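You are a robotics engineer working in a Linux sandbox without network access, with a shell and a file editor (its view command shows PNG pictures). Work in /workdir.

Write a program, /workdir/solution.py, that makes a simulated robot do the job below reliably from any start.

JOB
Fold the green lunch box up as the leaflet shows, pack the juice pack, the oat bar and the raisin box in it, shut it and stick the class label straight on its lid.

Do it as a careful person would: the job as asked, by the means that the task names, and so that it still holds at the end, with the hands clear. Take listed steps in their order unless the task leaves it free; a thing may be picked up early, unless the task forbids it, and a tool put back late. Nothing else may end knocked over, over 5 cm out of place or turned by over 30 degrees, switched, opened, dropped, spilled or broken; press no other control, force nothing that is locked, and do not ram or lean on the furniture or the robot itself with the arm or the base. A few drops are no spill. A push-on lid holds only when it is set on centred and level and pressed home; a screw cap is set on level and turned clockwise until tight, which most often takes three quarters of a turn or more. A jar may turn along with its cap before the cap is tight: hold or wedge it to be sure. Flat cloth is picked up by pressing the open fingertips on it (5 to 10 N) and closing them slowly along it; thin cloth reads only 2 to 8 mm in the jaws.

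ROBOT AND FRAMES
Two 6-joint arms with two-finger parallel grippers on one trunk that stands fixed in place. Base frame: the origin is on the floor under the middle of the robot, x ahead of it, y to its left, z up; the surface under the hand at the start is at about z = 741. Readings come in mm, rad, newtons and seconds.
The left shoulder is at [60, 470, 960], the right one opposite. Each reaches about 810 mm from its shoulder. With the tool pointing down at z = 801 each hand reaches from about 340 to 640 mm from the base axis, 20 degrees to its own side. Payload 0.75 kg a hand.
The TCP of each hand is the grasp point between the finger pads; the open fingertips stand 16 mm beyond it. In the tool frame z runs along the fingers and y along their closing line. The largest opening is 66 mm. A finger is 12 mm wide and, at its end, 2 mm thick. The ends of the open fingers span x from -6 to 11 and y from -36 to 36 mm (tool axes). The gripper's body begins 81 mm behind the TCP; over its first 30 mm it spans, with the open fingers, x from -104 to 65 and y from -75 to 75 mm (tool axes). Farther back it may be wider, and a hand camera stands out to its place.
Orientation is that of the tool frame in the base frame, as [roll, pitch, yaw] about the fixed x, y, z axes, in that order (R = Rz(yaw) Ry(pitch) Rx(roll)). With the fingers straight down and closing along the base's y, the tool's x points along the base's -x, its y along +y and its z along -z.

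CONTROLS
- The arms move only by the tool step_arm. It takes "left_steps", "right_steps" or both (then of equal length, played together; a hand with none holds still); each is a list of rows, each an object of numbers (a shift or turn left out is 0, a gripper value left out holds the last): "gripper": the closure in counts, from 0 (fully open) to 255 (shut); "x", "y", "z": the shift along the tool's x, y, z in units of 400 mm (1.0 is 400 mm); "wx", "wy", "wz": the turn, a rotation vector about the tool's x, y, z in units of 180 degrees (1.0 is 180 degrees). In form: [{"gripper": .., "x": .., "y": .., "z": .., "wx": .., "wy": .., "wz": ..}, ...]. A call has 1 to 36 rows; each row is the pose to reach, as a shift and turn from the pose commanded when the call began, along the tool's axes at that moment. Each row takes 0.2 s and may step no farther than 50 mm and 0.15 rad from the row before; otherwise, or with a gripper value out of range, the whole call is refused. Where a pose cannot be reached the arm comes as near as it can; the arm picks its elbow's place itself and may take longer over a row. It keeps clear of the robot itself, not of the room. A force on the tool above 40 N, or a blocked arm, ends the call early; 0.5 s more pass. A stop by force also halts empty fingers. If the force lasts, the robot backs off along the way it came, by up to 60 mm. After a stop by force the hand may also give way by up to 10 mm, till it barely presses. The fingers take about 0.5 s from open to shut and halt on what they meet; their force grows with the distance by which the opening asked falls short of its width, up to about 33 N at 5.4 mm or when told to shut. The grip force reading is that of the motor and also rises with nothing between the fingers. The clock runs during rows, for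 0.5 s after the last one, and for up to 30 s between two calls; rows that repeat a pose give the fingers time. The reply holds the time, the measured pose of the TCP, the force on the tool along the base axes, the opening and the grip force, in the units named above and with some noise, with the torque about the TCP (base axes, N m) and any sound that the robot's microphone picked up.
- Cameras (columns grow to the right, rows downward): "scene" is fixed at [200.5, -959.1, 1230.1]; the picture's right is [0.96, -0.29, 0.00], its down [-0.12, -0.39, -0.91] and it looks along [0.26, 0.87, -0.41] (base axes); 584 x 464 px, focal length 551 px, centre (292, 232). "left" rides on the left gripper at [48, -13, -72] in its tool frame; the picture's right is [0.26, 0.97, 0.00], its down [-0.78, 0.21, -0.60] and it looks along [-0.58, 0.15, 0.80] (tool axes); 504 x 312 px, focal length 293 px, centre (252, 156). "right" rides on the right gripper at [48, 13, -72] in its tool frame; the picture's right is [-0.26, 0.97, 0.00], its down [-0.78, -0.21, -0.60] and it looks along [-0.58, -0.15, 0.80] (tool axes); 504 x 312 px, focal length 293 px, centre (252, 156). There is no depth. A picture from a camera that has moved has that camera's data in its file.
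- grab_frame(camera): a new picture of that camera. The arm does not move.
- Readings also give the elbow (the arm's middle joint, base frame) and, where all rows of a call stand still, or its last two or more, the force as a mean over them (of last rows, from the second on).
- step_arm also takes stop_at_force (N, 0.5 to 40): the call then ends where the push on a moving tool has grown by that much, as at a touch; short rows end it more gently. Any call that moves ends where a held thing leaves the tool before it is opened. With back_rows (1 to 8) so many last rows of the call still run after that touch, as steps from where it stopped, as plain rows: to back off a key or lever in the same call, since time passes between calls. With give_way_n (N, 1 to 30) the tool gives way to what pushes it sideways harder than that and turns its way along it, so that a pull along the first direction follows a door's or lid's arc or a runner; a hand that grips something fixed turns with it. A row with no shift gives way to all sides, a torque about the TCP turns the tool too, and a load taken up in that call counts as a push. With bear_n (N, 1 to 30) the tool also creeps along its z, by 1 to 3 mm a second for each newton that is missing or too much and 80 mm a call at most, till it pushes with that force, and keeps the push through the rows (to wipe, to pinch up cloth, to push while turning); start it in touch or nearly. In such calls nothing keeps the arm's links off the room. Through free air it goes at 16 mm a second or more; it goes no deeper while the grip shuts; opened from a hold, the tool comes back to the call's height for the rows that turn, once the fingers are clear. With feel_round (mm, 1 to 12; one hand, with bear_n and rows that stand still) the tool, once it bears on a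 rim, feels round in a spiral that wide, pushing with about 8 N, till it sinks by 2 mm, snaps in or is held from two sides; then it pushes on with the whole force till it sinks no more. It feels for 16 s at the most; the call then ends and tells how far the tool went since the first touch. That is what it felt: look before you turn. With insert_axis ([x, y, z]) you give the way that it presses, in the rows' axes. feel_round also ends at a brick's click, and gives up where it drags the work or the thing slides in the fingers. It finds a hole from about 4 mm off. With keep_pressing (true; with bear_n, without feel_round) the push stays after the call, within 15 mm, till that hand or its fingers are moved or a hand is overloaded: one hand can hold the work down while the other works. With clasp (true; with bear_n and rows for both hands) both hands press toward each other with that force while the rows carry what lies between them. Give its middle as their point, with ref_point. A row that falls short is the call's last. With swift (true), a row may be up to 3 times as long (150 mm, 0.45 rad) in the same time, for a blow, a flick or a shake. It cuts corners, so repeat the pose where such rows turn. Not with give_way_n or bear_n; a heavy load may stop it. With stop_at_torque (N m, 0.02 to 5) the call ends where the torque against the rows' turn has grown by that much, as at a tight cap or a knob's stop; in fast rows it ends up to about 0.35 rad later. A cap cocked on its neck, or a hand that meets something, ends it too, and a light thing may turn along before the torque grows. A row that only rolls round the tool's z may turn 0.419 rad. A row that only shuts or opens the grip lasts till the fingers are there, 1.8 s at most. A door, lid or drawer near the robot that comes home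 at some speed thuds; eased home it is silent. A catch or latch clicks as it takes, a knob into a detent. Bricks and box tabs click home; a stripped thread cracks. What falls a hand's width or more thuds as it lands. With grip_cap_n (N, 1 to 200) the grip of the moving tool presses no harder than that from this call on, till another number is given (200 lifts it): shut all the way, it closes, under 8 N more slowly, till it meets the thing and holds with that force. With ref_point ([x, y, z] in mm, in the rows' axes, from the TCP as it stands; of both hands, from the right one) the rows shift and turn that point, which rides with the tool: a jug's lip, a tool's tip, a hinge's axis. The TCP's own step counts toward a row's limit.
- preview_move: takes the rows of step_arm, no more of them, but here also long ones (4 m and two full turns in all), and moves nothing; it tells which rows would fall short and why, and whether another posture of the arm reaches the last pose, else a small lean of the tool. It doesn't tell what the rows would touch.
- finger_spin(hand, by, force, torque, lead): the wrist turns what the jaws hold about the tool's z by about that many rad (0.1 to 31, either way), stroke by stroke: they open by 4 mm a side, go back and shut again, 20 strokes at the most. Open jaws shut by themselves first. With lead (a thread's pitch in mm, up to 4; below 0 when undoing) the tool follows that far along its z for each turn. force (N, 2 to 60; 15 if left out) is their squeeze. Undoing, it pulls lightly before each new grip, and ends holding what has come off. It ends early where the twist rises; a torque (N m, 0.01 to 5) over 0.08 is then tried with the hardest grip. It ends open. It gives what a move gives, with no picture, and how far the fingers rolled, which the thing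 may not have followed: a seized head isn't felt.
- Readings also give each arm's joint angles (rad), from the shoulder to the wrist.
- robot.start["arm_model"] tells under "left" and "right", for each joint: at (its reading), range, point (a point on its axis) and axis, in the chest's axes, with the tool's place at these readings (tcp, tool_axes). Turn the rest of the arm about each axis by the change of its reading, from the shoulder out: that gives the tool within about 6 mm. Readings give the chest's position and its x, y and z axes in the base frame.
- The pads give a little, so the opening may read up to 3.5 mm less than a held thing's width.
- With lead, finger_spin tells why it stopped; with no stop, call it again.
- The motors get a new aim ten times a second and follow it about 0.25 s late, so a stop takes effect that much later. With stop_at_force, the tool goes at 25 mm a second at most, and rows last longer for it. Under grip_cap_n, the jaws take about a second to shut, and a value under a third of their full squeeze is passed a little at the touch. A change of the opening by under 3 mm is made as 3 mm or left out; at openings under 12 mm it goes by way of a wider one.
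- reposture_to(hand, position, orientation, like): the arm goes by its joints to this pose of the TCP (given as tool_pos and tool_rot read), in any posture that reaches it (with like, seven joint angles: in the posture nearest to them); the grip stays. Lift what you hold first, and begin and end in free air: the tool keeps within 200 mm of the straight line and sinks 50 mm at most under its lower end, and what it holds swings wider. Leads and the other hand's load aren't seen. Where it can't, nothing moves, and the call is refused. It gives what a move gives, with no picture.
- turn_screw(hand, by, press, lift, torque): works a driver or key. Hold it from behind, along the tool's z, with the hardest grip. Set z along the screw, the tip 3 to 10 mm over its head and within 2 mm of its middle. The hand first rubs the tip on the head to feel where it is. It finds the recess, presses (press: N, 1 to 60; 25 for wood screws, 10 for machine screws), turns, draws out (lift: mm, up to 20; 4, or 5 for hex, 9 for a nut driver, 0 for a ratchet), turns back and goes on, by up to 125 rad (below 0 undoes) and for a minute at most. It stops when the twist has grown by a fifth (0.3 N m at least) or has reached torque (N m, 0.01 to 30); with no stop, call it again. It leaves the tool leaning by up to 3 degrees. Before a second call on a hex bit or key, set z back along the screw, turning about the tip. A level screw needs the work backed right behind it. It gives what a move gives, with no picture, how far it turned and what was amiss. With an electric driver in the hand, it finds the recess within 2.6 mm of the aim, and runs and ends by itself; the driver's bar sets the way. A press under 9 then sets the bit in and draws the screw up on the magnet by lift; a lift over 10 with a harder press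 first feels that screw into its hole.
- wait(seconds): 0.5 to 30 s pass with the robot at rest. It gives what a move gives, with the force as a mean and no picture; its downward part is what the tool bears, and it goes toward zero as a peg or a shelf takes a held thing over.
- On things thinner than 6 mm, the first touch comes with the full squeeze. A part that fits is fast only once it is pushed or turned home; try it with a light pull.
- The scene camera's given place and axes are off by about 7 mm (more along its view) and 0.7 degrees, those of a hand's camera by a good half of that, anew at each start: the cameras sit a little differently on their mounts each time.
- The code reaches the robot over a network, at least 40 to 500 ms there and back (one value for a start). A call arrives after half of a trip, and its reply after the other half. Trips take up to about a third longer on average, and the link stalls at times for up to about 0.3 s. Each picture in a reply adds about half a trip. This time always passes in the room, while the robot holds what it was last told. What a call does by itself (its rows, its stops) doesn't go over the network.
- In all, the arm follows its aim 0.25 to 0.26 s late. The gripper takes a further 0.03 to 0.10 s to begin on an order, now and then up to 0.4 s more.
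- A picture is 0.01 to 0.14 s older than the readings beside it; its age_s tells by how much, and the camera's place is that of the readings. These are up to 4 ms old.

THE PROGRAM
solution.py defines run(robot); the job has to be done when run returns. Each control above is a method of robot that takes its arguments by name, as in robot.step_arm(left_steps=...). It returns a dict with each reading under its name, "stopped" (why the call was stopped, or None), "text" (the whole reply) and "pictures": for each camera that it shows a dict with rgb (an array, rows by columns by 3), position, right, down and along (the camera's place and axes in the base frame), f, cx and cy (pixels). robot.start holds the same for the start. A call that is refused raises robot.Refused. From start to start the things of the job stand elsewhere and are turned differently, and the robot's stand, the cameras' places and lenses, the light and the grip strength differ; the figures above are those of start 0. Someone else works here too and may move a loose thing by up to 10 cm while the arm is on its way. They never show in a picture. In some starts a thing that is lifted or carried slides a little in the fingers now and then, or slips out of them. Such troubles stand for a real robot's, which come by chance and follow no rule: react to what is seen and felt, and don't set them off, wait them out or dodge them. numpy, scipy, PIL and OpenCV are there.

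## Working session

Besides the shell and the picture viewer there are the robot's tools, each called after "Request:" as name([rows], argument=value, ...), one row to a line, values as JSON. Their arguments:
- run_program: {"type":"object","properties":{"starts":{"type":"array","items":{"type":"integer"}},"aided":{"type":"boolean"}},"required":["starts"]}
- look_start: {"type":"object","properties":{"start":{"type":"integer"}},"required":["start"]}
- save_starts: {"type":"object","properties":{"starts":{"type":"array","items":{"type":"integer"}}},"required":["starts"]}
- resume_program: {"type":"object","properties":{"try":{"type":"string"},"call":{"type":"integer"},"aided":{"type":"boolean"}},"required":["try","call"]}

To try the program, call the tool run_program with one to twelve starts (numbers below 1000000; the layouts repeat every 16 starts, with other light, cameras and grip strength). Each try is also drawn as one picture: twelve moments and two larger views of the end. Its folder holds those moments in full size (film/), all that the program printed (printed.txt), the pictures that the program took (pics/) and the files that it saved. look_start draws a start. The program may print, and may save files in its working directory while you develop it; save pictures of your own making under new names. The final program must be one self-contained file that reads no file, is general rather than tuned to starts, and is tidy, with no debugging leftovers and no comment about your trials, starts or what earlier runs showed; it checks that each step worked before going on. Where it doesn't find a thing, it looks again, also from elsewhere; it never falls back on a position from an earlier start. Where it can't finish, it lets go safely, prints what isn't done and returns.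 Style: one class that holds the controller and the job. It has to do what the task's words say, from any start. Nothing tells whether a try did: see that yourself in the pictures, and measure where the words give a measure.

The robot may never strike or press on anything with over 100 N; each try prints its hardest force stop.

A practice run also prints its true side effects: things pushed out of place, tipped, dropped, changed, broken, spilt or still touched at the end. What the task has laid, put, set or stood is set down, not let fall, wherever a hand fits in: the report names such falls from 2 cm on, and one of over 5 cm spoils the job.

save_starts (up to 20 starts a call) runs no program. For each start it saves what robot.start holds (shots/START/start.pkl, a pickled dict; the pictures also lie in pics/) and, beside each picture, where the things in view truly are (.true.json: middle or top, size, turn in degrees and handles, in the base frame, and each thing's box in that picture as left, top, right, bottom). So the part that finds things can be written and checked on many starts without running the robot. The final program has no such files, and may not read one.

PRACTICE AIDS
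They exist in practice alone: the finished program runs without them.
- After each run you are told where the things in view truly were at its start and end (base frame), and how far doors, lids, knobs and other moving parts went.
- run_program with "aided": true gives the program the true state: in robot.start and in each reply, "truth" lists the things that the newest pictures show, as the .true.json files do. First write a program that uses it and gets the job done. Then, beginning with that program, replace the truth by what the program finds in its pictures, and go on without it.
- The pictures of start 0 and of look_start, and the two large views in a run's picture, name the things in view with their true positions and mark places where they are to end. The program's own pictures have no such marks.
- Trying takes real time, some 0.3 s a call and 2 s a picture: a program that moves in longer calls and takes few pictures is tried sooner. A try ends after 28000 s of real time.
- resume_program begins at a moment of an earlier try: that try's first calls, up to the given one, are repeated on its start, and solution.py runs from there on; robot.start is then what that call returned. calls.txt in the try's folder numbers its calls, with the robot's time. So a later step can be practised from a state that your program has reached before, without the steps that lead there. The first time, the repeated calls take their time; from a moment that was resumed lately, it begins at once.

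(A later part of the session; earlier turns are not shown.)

```bash
cd /workdir; python3 - <<'E'
import sys; sys.path.insert(0,'dev')
from ed import *
put('60','''
    def righting(self):
        """Nudges the back wall upright by the flap; let go slowly, it stays some degrees steeper for a while."""
        def plan(x, lean, flip):
            grip = frame(vec(x, 250, 0), -vec(*polar(1, 90 - np.sign(x) * lean), 0), flip * Z)
            low, high = (self.pose_of('flap', {'back': angle}) @ grip for angle in (self.angle('back') - 7, 84))
            low[:3, :3] = high[:3, :3] = blend(low, high, 0.5)[:3, :3]
            out = self.at_tip(low @ shift(-70 * Z), OPEN, OUTER * flip)
            low, high = (self.at_tip(pose, OPEN, OUTER * flip) for pose in (low, high))
            return dict(enter=[out, low], lead=[high, low], leave=[out])

        def act(legs, **_):
            self.move(legs['enter'])
            self.move(legs['lead'], stride=14)
            self.move(legs['leave'])
            self.state = self.bent({'back': 70})

        return Stroke('right the back wall', plan, act, choices(x=(55, -55), lean=(0, 35, 70), flip=(1, -1)), self.carried_by('back'))
''')
E
cat /tmp/t.py > /tmp/b.py; cat >> /tmp/b.py <<'E'
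def test(j):
    j.cheat=True
    j.perform(j.righting(),may_shift=False)
    for k in range(4):
        st(j,'t%.0f'%j.reply['t'],'front','back'); j.note(j.robot.wait(seconds=15))
    j.review()
    j.perform(j.righting(),may_shift=False); st(j,'t%.0f'%j.reply['t'],'front','back')
    def spy(f):
        def g(*a,**k):
            r=f(*a,**k); st(j,'t%.0f'%j.reply['t'],'front','back','left o','left t','left i'); return r
        return g
    j.insist=spy(j.insist); W=j.robot.wait; c=[0]
    def wait(**k):
        r=W(**k); c[0]+=1
        if c[0]%3==0: st(j,'wait t%.0f'%j.reply['t'],'front','back','left o','left t','left i')
        if c[0]>18: raise Setback('long')
        return r
    j.robot.wait=wait
    j.perform(j.rolling('left'))
E
python3 dev/build.py 070_start0 s215 < /tmp/b.py;  python3 dev/mock.py 0 | grep -v box.\\[
```

```text
resume 070_start0 215
START 0 cpu 5 pics 27
DO 219 t6 right the back wall righting r 55 35 1 @411 -80 -99 r525/-147
DO 235 t11 right the back wall righting r 55 35 1 @411 -80 -99 r525/-147
DO 242 t19 slide the box sliding r [64 64] 28 -25 -1 @411 -80 -99 r525/-147
DO 251 t29 lock the left wall rolling r 22 -1 @431 -20 -39 r583/-89
== MARK end 286 t 59.4 cpu 6
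```

```bash
cd /workdir; sed -i "s/^    j.cheat=True$/    j.cheat=True\n    while not j.choose(j.rolling('left')): j.make_way([j.rolling('left')])\n    j.mark('placed')/" /tmp/b.py; python3 dev/build.py 070_start0 s215 < /tmp/b.py;  python3 dev/mock.py 0 | grep -v box.\\[
```

```text
resume 070_start0 215
START 0 cpu 6 pics 27
DO 219 t7 slide the box sliding r [64 64] 28 -25 -1 @411 -80 -99 r525/-147
== MARK placed 225 t 13.8 cpu 5
DO 229 t26 right the back wall righting l -55 35 1 @431 -20 -39 r614/14
DO 245 t37 right the back wall righting l -55 35 -1 @431 -20 -39 r614/14
DO 253 t49 lock the left wall rolling r 22 -1 @431 -20 -39 r583/-89
== MARK end 288 t 79.2 cpu 6
```

Request:
resume_program(try="070_start0", call=215, aided=true)

```text
start 0: the program ran to its end; ended at 786 s after 83 calls; force stops 0; side effects: lunch box left back ear is still touched; lunch box left side is still touched; lunch box left roll is still touched; lunch box left inner is still touched; picture: runs/073_start0/film.png
truly, at the start (base frame, mm): green lunch box middle [346.0, -134.0, 742.0], turned -60.0 degrees; juice pack middle [426.0, -389.0, 756.0], turned 12.0 degrees; green lunch box inside top [350.0, -132.0, 744.0], turned -60.0 degrees; oat bar middle [534.0, -466.0, 749.0], turned 138.0 degrees; raisin box middle [294.0, -412.0, 750.0], turned 49.0 degrees; class label middle [629.0, 252.0, 816.0], turned -122.0 degrees; green lunch box left outer wall middle [282.0, -24.0, 742.0], turned to -0.0 degrees (shut 90.0, open 0.0); green lunch box left wall top middle [266.0, 4.0, 742.0], turned to 0.0 degrees (shut 90.0, open 0.0); green lunch box left inner wall middle [250.0, 32.0, 742.0], turned to 0.0 degrees (shut 90.0, open 0.0); green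 lunch box left front ear middle [216.0, -72.0, 742.0], turned to -0.0 degrees (shut 90.0, open 0.0); green lunch box left back ear middle [358.0, 9.0, 742.0], turned to 0.0 degrees (shut 90.0, open 0.0); green lunch box front wall middle [274.0, -176.0, 742.0], turned to 0.0 degrees (shut 90.0, open 0.0); green lunch box back wall middle [418.0, -93.0, 742.0], turned to -0.0 degrees (shut 90.0, open 0.0); green lunch box left lid wing middle [435.0, 42.0, 742.0], turned to 0.0 degrees (shut 90.0, open 0.0); green lunch box right front ear middle [335.0, -278.0, 742.0], turned to -0.0 degrees (shut 90.0, open 0.0); green lunch box lid middle [489.0, -52.0, 742.0], turned to -0.0 degrees (shut 90.0, open 0.0)
truly, at the end (base frame, mm): green lunch box middle [440.0, -67.0, 743.0], turned -35.0 degrees; juice pack middle [415.0, -414.0, 756.0], turned 12.0 degrees; green lunch box inside top [442.0, -64.0, 744.0], turned -35.0 degrees; oat bar middle [534.0, -466.0, 749.0], turned 138.0 degrees; raisin box middle [294.0, -412.0, 750.0], turned 49.0 degrees; green lunch box left wall top middle [326.0, 10.0, 789.0], turned to 40.2 degrees (shut 90.0, open 0.0); green lunch box left outer wall middle [343.0, 0.0, 764.0], turned to 47.4 degrees (shut 90.0, open 0.0); green lunch box left inner wall middle [328.0, 9.0, 821.0], turned to 8.2 degrees (shut 90.0, open 0.0); green lunch box left back ear middle [385.0, 43.0, 777.0], turned to 56.4 degrees (shut 90.0, open 0.0); green lunch box left front ear middle [330.0, -48.0, 777.0], turned to 74.4 degrees (shut 90.0, open 0.0); green lunch box left lid wing middle [428.0, 105.0, 819.0], turned to -12.7 degrees (shut 90.0, open 0.0); green lunch box back wall middle [482.0, -6.0, 764.0], turned to 44.9 degrees (shut 90.0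, open 0.0); green lunch box front wall middle [402.0, -123.0, 768.0], turned to 62.7 degrees (shut 90.0, open 0.0); green lunch box lid middle [515.0, 41.0, 822.0], turned to 0.0 degrees (shut 90.0, open 0.0); green lunch box tuck flap middle [546.0, 86.0, 878.0], turned to -0.0 degrees (shut 90.0, open 0.0); green lunch box right back ear middle [559.0, -79.0, 778.0], turned to 65.7 degrees (shut 90.0, open 0.0)
truly, parts that move: green lunch box left outer wall turns from 90 (shut) to 0 (open) degrees: -0 at the start, -0 to 91.3 on the way, 47.4 at the end; green lunch box left wall top turns from 90 (shut) to 0 (open) degrees: 0 at the start, 0 to 81.2 on the way, 40.2 at the end; green lunch box left inner wall turns from 90 (shut) to 0 (open) degrees: 0 at the start, 0 to 30.7 on the way, 8.2 at the end; green lunch box left front ear turns from 90 (shut) to 0 (open) degrees: -0 at the start, -0 to 95.1 on the way, 74.4 at the end; green lunch box left back ear turns from 90 (shut) to 0 (open) degrees: 0 at the start, 0 to 95 on the way, 56.4 at the end; green lunch box front wall turns from 90 (shut) to 0 (open) degrees: 0 at the start, 0 to 64.2 on the way, 62.7 at the end; green lunch box back wall turns from 90 (shut) to 0 (open) degrees: -0 at the start, -0 to 68.6 on the way, 44.9 at the end; green lunch box left lid wing turns from 90 (shut) to 0 (open) degrees: 0 at the start, -12.7 to 0 on the way, -12.7 at the end
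```

```bash
cd /workdir; dev/o.sh | sed -E 's/ r[fb]e=[0-9.]+//g'
```

```text
# 073_start0
DO 219 t527 slide the box sliding r [64 64] 28 -25 -1 @412 -80 -99 r525/-147
== MARK placed 225 t 538.6 cpu 5
DO 229 t553 right the back wall righting l -55 35 1 @433 -18 -39 r614/14
t560 233 w66.1 box [ -4. -20.] 3 0 fr=64.2 ba=62.6 lfe=74.5 lbe=68.2 [ 8.  2. -2.]
t576 235 w66.1 box [ -4. -20.] 3 0 fr=64.2 ba=62.6 lfe=74.5 lbe=68.2 [ 9.  2. -2.]
t592 237 w66.1 box [ -4. -20.] 3 0 fr=64.2 ba=62.6 lfe=74.5 lbe=68.2 [ 8.  1. -2.]
t608 239 w66.1 box [ -4. -20.] 3 0 fr=64.2 ba=62.6 lfe=74.5 lbe=68.2 [ 8.  2. -2.]
DO 245 t625 right the back wall righting l -55 35 1 @425 -30 -36 r619/18
t632 249 w66.1 box [ -5. -20.] 3 0 fr=64.2 ba=68.4 lfe=74.5 lbe=68.2 [ 8.  1. -0.]
DO 253 t646 lock the left wall rolling r 22 -1 @423 -32 -35 r568/-85
t663 263 w33.6 box [  5. -16.] 1 0 fr=63.6 ba=63.0 lfe=91.8 lbe=91.7 lo=88.0 lt=58.4 li=15.2 [ 0. -7.  9.]
t675 271 w32.5 box [ 38. -19.] 3 0 fr=63.2 ba=62.1 lfe=74.3 lbe=64.7 lo=45.8 lt=42.8 li=12.0 [-1.  1.  3.]
t678 273 w16.8 box [ 23. -22.] -1 32 fr=62.7 ba=51.5 lfe=85.1 lbe=83.6 lo=81.6 lt=40.5 li=6.7 [ 3. -9. 17.]
wait t689 277 w15.7 box [ 24. -21.] 0 29 fr=62.7 ba=45.8 lfe=83.4 lbe=80.6 lo=78.4 lt=39.8 li=6.8 [ 2. -7. 15.]
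wait t706 281 w15.4 box [ 28. -18.] 1 21 fr=62.7 ba=41.9 lfe=78.2 lbe=72.5 lo=69.0 lt=40.2 li=6.8 [ 2. -5. 14.]
wait t723 285 w15.4 box [ 30. -18.] 1 18 fr=62.7 ba=41.9 lfe=76.5 lbe=70.1 lo=66.1 lt=40.5 li=6.8 [ 2. -6. 13.]
wait t740 289 w15.4 box [ 30. -18.] 1 17 fr=62.7 ba=41.9 lfe=76.0 lbe=69.4 lo=65.2 lt=40.5 li=6.9 [ 1. -4. 12.]
wait t757 293 w15.4 box [ 34. -19.] 1 1 fr=62.7 ba=44.9 lfe=74.4 lbe=56.4 lo=47.4 lt=40.2 li=7.8 [ 0. -5. 12.]
wait t774 297 w14.5 box [ 34. -19.] 0 1 fr=62.7 ba=44.9 lfe=74.4 lbe=56.4 lo=47.4 lt=40.2 li=8.1 [ 2. -6. 12.]
test:1606 perform:1548 perform:889 act:1546 act:1432 wait:1603 Setback('long')
== MARK end 298 t 779.8 cpu 8
```

```bash
cd /workdir; cat > /tmp/d.py <<'E'
import sys; sys.path.insert(0,'/workdir/dev')
from core import *
R=Replay('073'); j=R.at('end')
for k,e in R.log['pics'].items():
    if 260<k[0]<280:
        j.reply=e['reply']; b=e['truth']['green lunch box']; B=shift(vec(*b['centre'])-1.5*Z)@turn(Z,b['yaw']); T=inv(j.footing())@j.tool(); w=j.width()
        print(k,*[apply(T,vec(x,s*w/2,16)).round(1).tolist() for s in(1,-1) for x in(-2.4,7.4)],j.posture('right'))
        print({n[5:]:apply(inv(j.footing()),vec(*t['centre'])).round(1).tolist() for n,t in e['truth'].items() if n.startswith('left') and 'wall' in n})
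E
python3 /tmp/d.py; ls runs/073_start0/pics/*.png | tail -14 | tr '\n' ' '; python3 dev/mont.py /tmp/m.png 3 1 0 $(ls runs/073_start0/pics/*.png | tail -9 | head -3)
```

```text
(263, 'scene') [-62.8, 18.9, 77.7] [-62.3, 9.9, 73.8] [-29.7, 18.4, 83.2] [-29.2, 9.5, 79.3] [ 1.03  0.67  1.41 -0.29  0.67  0.23]
{'inner wall': [-62.1, -16.9, 72.7], 'wall top': [-92.3, -17.2, 61.7], 'outer wall': [-93.7, -16.9, 30.7]}
(271, 'scene') [-102.5, 5.5, 32.1] [-102.5, -3.6, 28.5] [-70.0, 5.5, 32.2] [-70.0, -3.6, 28.5] [ 1.04  0.73  1.46 -0.06  0.57  0.12]
{'wall top': [-101.0, -25.6, 46.7], 'outer wall': [-80.8, -25.0, 22.7], 'inner wall': [-96.1, -25.8, 78.7]}
(273, 'scene') [-92.8, 10.5, 34.8] [-92.6, 1.5, 31.0] [-76.0, 10.8, 35.2] [-75.8, 1.8, 31.3] [ 1.04  0.73  1.45 -0.08  0.56  0.11]
{'wall top': [-98.1, -21.1, 49.7], 'outer wall': [-78.7, -21.1, 23.7], 'inner wall': [-94.5, -21.1, 80.7]}
(277, 'scene') [-94.8, 12.2, 36.0] [-94.5, 3.3, 32.1] [-79.1, 12.6, 36.3] [-78.8, 3.6, 32.4] [ 1.05  0.73  1.45 -0.08  0.56  0.11]
{'wall top': [-99.2, -19.5, 49.7], 'outer wall': [-81.2, -19.2, 24.7], 'inner wall': [-96.4, -20.0, 81.7]}
runs/073_start0/pics/287_scene.png runs/073_start0/pics/288_left.png runs/073_start0/pics/292_scene.png runs/073_start0/pics/295_scene.png runs/073_start0/pics/296_right.png runs/073_start0/pics/306_scene.png runs/073_start0/pics/314_scene.png runs/073_start0/pics/316_scene.png runs/073_start0/pics/320_scene.png runs/073_start0/pics/324_scene.png runs/073_start0/pics/328_scene.png runs/073_start0/pics/332_scene.png runs/073_start0/pics/336_scene.png runs/073_start0/pics/340_scene.png 
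```

```bash
cd /workdir; python3 - <<'E'
import sys; sys.path.insert(0,'dev')
from ed import *
put('10','''
    def bear_down(self, waypoints, most, **how):
        """A move against springy card, with as much push (N) as it takes to keep the fingertips down on their way."""
        for waypoint in waypoints:
            self.insist([waypoint], push=self.push, **how)
            high = apply(self.tool(), TIP)[2] - apply(waypoint[0], TIP)[2]
            if high > 2 and self.push < most:
                q = self.posture(self.hand)
                softness = apply(self.tool(), TIP)[2] - apply(self.forward(self.hand, q + self.give(q)), TIP)[2]
                self.insist([waypoint], push=min(self.push + high / softness, most))
''')
s=open('dev/harness.py').read()
s=s.replace("""s.reply[s.hand+'_gripper_force']),s.brief())""","""s.reply[s.hand+'_gripper_force']),'p%.0f'%s.push,*([np.int32(1000*(s.read_joints(s.hand)-s.aim[s.hand])),''.join('-0+'[int(round(f))+1] for f in s.friction[s.hand])] if s.verbose>1 else []))""")
open('dev/harness.py','w').write(s)
E
cat /tmp/t.py > /tmp/b.py; cat >> /tmp/b.py <<'E'
def test(j):
    j.cheat=True
    def S(tag): st(j,tag+' t%.0f'%j.reply['t'],'front','back','left o','left t','left i')
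    def act(legs,**v):
        j.variant=v; j.verbose=2
        j.move(legs['enter'], stride=12); j.move(legs['grip'], stride=8, dwell=2)
        held = sum(opening == 0 for _, opening in legs['lead'])
        j.move(legs['lead'][:held]); S('curl'); j.mark('curl')
        j.bear_down(legs['lead'][held:][::-4][::-1],10,swing=5); S('slack')
        j.bear_down(legs['swap'],10,stride=12); S('swap')
        j.bear_down(legs['push'],14,stride=6); S('push')
        j.insist(legs['squeeze'], stride=8, dwell=3,push=j.push); S('squeeze'); j.mark('squeeze')
        for k in range(4): j.note(j.robot.wait(seconds=10)); S('wait')
    j.perform(j.rolling('left')._replace(act=act))
E
python3 dev/build.py 073_start0 placed < /tmp/b.py;  python3 dev/mock.py 0 | tail -2
```

```text
resume 073_start0 225
== MARK end 260 t 19.6 cpu 1
```

Request:
resume_program(try="073_start0", call=225, aided=true)

```text
start 0: the program ran to its end; ended at 618 s after 36 calls; force stops 0; side effects: lunch box left side is still touched; lunch box left roll is still touched; lunch box left inner is still touched; picture: runs/074_start0/film.png
truly, at the start (base frame, mm): green lunch box middle [346.0, -134.0, 742.0], turned -60.0 degrees; juice pack middle [426.0, -389.0, 756.0], turned 12.0 degrees; green lunch box inside top [350.0, -132.0, 744.0], turned -60.0 degrees; oat bar middle [534.0, -466.0, 749.0], turned 138.0 degrees; raisin box middle [294.0, -412.0, 750.0], turned 49.0 degrees; class label middle [629.0, 252.0, 816.0], turned -122.0 degrees; green lunch box left outer wall middle [282.0, -24.0, 742.0], turned to -0.0 degrees (shut 90.0, open 0.0); green lunch box left wall top middle [266.0, 4.0, 742.0], turned to 0.0 degrees (shut 90.0, open 0.0); green lunch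 box left inner wall middle [250.0, 32.0, 742.0], turned to 0.0 degrees (shut 90.0, open 0.0); green lunch box left front ear middle [216.0, -72.0, 742.0], turned to -0.0 degrees (shut 90.0, open 0.0); green lunch box left back ear middle [358.0, 9.0, 742.0], turned to 0.0 degrees (shut 90.0, open 0.0); green lunch box front wall middle [274.0, -176.0, 742.0], turned to 0.0 degrees (shut 90.0, open 0.0); green lunch box back wall middle [418.0, -93.0, 742.0], turned to -0.0 degrees (shut 90.0, open 0.0); green lunch box left lid wing middle [435.0, 42.0, 742.0], turned to 0.0 degrees (shut 90.0, open 0.0); green lunch box right front ear middle [335.0, -278.0, 742.0], turned to -0.0 degrees (shut 90.0, open 0.0); green lunch box lid middle [489.0, -52.0, 742.0], turned to -0.0 degrees (shut 90.0, open 0.0)
truly, at the end (base frame, mm): green lunch box middle [469.0, -36.0, 742.0], turned -30.0 degrees; juice pack middle [415.0, -414.0, 756.0], turned 12.0 degrees; green lunch box inside top [471.0, -33.0, 744.0], turned -30.0 degrees; oat bar middle [534.0, -466.0, 749.0], turned 138.0 degrees; raisin box middle [294.0, -412.0, 750.0], turned 49.0 degrees; green lunch box left wall top middle [350.0, 32.0, 789.0], turned to 35.6 degrees (shut 90.0, open 0.0); green lunch box left outer wall middle [367.0, 22.0, 764.0], turned to 48.0 degrees (shut 90.0, open 0.0); green lunch box left inner wall middle [356.0, 28.0, 820.0], turned to 21.4 degrees (shut 90.0, open 0.0); green lunch box left back ear middle [403.0, 58.0, 777.0], turned to 67.2 degrees (shut 90.0, open 0.0); green lunch box left front ear middle [357.0, -26.0, 777.0], turned to 69.9 degrees (shut 90.0, open 0.0); green lunch box left lid wing middle [433.0, 118.0, 834.0], turned to -12.7 degrees (shut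 90.0, open 0.0); green lunch box back wall middle [503.0, 24.0, 767.0], turned to 58.5 degrees (shut 90.0, open 0.0); green lunch box front wall middle [436.0, -95.0, 768.0], turned to 63.4 degrees (shut 90.0, open 0.0); green lunch box lid middle [525.0, 61.0, 836.0], turned to -0.9 degrees (shut 90.0, open 0.0); green lunch box tuck flap middle [545.0, 98.0, 902.0], turned to -0.0 degrees (shut 90.0, open 0.0); green lunch box right back ear middle [585.0, -45.0, 777.0], turned to 65.5 degrees (shut 90.0, open 0.0)
truly, parts that move: green lunch box left outer wall turns from 90 (shut) to 0 (open) degrees: -0 at the start, -0 to 91.5 on the way, 48 at the end; green lunch box left wall top turns from 90 (shut) to 0 (open) degrees: 0 at the start, 0 to 57.5 on the way, 35.6 at the end; green lunch box left inner wall turns from 90 (shut) to 0 (open) degrees: 0 at the start, 0 to 64 on the way, 21.4 at the end; green lunch box left front ear turns from 90 (shut) to 0 (open) degrees: -0 at the start, -0 to 97.6 on the way, 69.9 at the end; green lunch box left back ear turns from 90 (shut) to 0 (open) degrees: 0 at the start, 0 to 97.1 on the way, 67.2 at the end; green lunch box front wall turns from 90 (shut) to 0 (open) degrees: 0 at the start, 0 to 64.2 on the way, 63.4 at the end; green lunch box back wall turns from 90 (shut) to 0 (open) degrees: -0 at the start, -0 to 59.9 on the way, 58.5 at the end; green lunch box left lid wing turns from 90 (shut) to 0 (open) degrees: 0 at the start, -12.7 to 0 on the way, -12.7 at the end
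```

```bash
cd /workdir; dev/o.sh | sed -E 's/ r[fb]e=[0-9.]+//g; s/ +/ /g'
```

```text
# 074_start0
DO 228 t543 lock the left wall rolling r 22 -1 @432 -20 -39 r584/-89
 mv 229 err [-0.3 0.4 1. ] F [ 6. -11. 2.] w 30/30.2 0 p0 [ 0 -1 0 0 -1 0] -+----
 mv 230 err [-1.5 0.3 1. ] F [-6. 14. -3.] w 0/1.7 33 p0 [ 1 -3 4 -1 -7 2] --++--
 mv 231 err [3.2 1.5 1.8] F [-1. -8. 3.] w 0/1.7 33 p0 [-3 -3 -1 -3 -4 -4] -+-++-
curl t552 232 w1.7 box [-2. -0.] 0 0 fr=63.6 ba=56.7 lfe=86.7 lbe=86.1 lo=84.5 lt=35.7 li=19.3 [-1. -8. 3.]
== MARK curl 232 t 551.5 cpu 1
 mv 233 err [-2.9 0.6 3.9] F [-0. -9. 4.] w 8/7.8 0 p0 [ 4 -6 3 8 -1 -5] -+-++-
 mv 234 err [-2.1 -0.2 0.2] F [-1. -3. 6.] w 8/8.1 1 p3 [ 3 -5 1 9 0 -7] -++-0-
 mv 235 err [-1.5 -0.1 0.2] F [1. 2. 5.] w 17/17.4 2 p3 [ 1 -5 3 12 -2 -1] +++--+
 mv 236 err [-1.8 0.9 3.2] F [ 1. 8. -0.] w 25/26.1 1 p3 [ 3 -10 0 5 -3 2] +-+--+
 mv 237 err [-0.6 0.2 -0.2] F [ 1. -0. 7.] w 25/26.1 0 p5 [ 1 -8 -1 8 -5 7] +++-0+
 mv 238 err [-3. 0.3 2.8] F [-1. 1. -0.] w 31/31.3 1 p5 [ 3 -15 0 9 -8 4] +----+
 mv 239 err [-2.7 0.7 1.6] F [ 1. -8. 9.] w 31/31.9 4 p7 [ 5 -13 -7 0 -4 7] ++0-++
 mv 240 err [-2.6 1.2 1.2] F [ 2. -6. 6.] w 33/30.7 0 p7 [ 2 -12 -7 1 -7 8] ++--++
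slack t561 241 w30.7 box [2. 1.] 0 0 fr=63.6 ba=57.7 lfe=95.5 lbe=95.2 lo=90.3 lt=53.5 li=40.7 [ 2. -6. 6.]
 mv 242 err [3.2 2.2 2.3] F [-0. 12. 0.] w 5/5.2 0 p7 [ -8 -15 -6 1 -9 -5] +-+--+
 mv 243 err [ 2.4 0.3 -1.1] F [-0. 1. 8.] w 5/5.2 0 p9 [ -4 -13 -5 -6 -7 -1] +++00+
 mv 244 err [ 0.3 -2.5 -5.3] F [-0. -0. 6.] w 5/5.5 0 p9 [ 1 -8 -2 0 -6 0] -++++-
 mv 245 err [ 0. -3.3 -6.9] F [ 0. 2. -2.] w 66/66.1 0 p9 [ 0 -5 -3 8 -1 -4] +----+
 mv 246 err [ -0.6 -6.1 -10.9] F [ 4. -9. 2.] w 66/65.8 0 p9 [ 1 -2 2 1 -1 -1] ++--++
swap t568 247 w65.8 box [32. 24.] 20 0 fr=63.5 ba=58.8 lfe=74.2 lbe=67.2 lo=42.7 lt=29.8 li=32.6 [ 4. -9. 2.]
 mv 248 err [-0.4 -4.1 -9.7] F [-3. 11. -4.] w 46/46.1 0 p9 [ 3 1 -6 -9 1 7] --++--
 mv 249 err [ 1.2 -5.9 -10.7] F [-1. 0. 3.] w 42/41.2 0 p9 [ 1 -1 0 -7 -2 2] -+++--
 mv 250 err [ 0.7 -5.1 -8.2] F [ 1. -9. 6.] w 33/32.8 2 p9 [ 1 -4 -1 -6 1 0] ++---+
push t572 251 w32.8 box [39. 25.] 19 0 fr=63.4 ba=58.7 lfe=69.9 lbe=67.2 lo=35.6 lt=31.6 li=33.6 [ 1. -9. 6.]
 mv 252 err [8.8 6.8 9.4] F [ 3. -4. 17.] w 0/16.5 30 p9 [-11 -24 -17 -21 -3 -43] ++---+
squeeze t574 253 w16.5 box [39. 11.] 10 0 fr=63.4 ba=58.5 lfe=69.9 lbe=67.2 lo=47.7 lt=35.6 li=21.4 [ 3. -4. 17.]
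== MARK squeeze 253 t 574.5 cpu 1
wait t585 255 w16.5 box [39. 11.] 10 0 fr=63.4 ba=58.5 lfe=69.9 lbe=67.2 lo=47.8 lt=35.6 li=21.4 [ 3. -5. 18.]
wait t596 257 w16.5 box [39. 11.] 10 0 fr=63.4 ba=58.5 lfe=69.9 lbe=67.2 lo=47.9 lt=35.6 li=21.4 [ 3. -3. 18.]
wait t607 259 w16.2 box [39. 11.] 10 0 fr=63.4 ba=58.5 lfe=69.9 lbe=67.2 lo=47.9 lt=35.6 li=21.4 [ 4. -5. 16.]
wait t618 261 w16.2 box [39. 11.] 9 0 fr=63.4 ba=58.5 lfe=69.9 lbe=67.2 lo=48.0 lt=35.6 li=21.4 [ 3. -3. 16.]
== MARK end 261 t 617.8 cpu 2
```

```bash
cd /workdir; ls dev dev/src; wc -l dev/src/*; cat dev/last_test.py; cat /tmp/t.py
```

```text
dev:
build.py
core.py
dbg.py
det.py
ed.py
fit0.py
fit1.py
fit2.py
fr.py
fr2.py
fr3.py
fr4.py
fr5.py
harness.py
hull.py
last_test.py
lay.py
lib0.py
lib1.py
lib2.py
mall.sh
mock.py
mont.py
o.sh
off.py
ov.py
show.sh
src
src_v1

dev/src:
00_head.py
10_arm.py
20_world.py
30_sight.py
40_plan.py
50_survey.py
60_fold.py
  224 dev/src/00_head.py
  175 dev/src/10_arm.py
  114 dev/src/20_world.py
  245 dev/src/30_sight.py
  233 dev/src/40_plan.py
  201 dev/src/50_survey.py
  300 dev/src/60_fold.py
 1492 total
def st(j,tag,*names):
    j.snap('scene'); T=j.robot.truth; b=T['green lunch box']
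    print(tag,j.robot.n,'w%.1f'%j.width(),'box',apply(inv(j.footing()),vec(*b['centre']))[:2].round(),round(wrap(b['yaw']-j.state[YAW])),b['tilt'],*['%s=%.1f'%(abbr(n),T[TN[n]]['now']) for n in TN if any(k in n for k in names)],(np.array(j.reply[j.hand+'_contact_force'])@j.footing()[:3,:3]).round())
def tray(j,n=36,until=None,most=2):
    j.tries.clear()
    for k in range(n):
        S=j.tray_strokes()
        if not S or until and until in S[0].name: return
        if any(c>(5 if s.startswith('lift') else most) for s,c in j.tries.items() if 'box' not in s): return print('GIVE UP',dict(j.tries))
        j.perform(*S); j.mark('s%d'%j.robot.n)
def test(j):
    j.cheat=True
    def S(tag): st(j,tag+' t%.0f'%j.reply['t'],'front','back','left o','left t','left i')
    def act(legs,**v):
        j.variant=v; j.verbose=2
        j.move(legs['enter'], stride=12); j.move(legs['grip'], stride=8, dwell=2)
        held = sum(opening == 0 for _, opening in legs['lead'])
        j.move(legs['lead'][:held]); S('curl'); j.mark('curl')
        j.bear_down(legs['lead'][held:][::-4][::-1],10,swing=5); S('slack')
        j.bear_down(legs['swap'],10,stride=12); S('swap')
        j.bear_down(legs['push'],14,stride=6); S('push')
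        j.insist(legs['squeeze'], stride=8, dwell=3,push=j.push); S('squeeze'); j.mark('squeeze')
        for k in range(4): j.note(j.robot.wait(seconds=10)); S('wait')
    j.perform(j.rolling('left')._replace(act=act))
def st(j,tag,*names):
    j.snap('scene'); T=j.robot.truth; b=T['green lunch box']
    print(tag,j.robot.n,'w%.1f'%j.width(),'box',apply(inv(j.footing()),vec(*b['centre']))[:2].round(),round(wrap(b['yaw']-j.state[YAW])),b['tilt'],*['%s=%.1f'%(abbr(n),T[TN[n]]['now']) for n in TN if any(k in n for k in names)],(np.array(j.reply[j.hand+'_contact_force'])@j.footing()[:3,:3]).round())
def tray(j,n=36,until=None,most=2):
    j.tries.clear()
    for k in range(n):
        S=j.tray_strokes()
        if not S or until and until in S[0].name: return
        if any(c>(5 if s.startswith('lift') else most) for s,c in j.tries.items() if 'box' not in s): return print('GIVE UP',dict(j.tries))
        j.perform(*S); j.mark('s%d'%j.robot.n)
```

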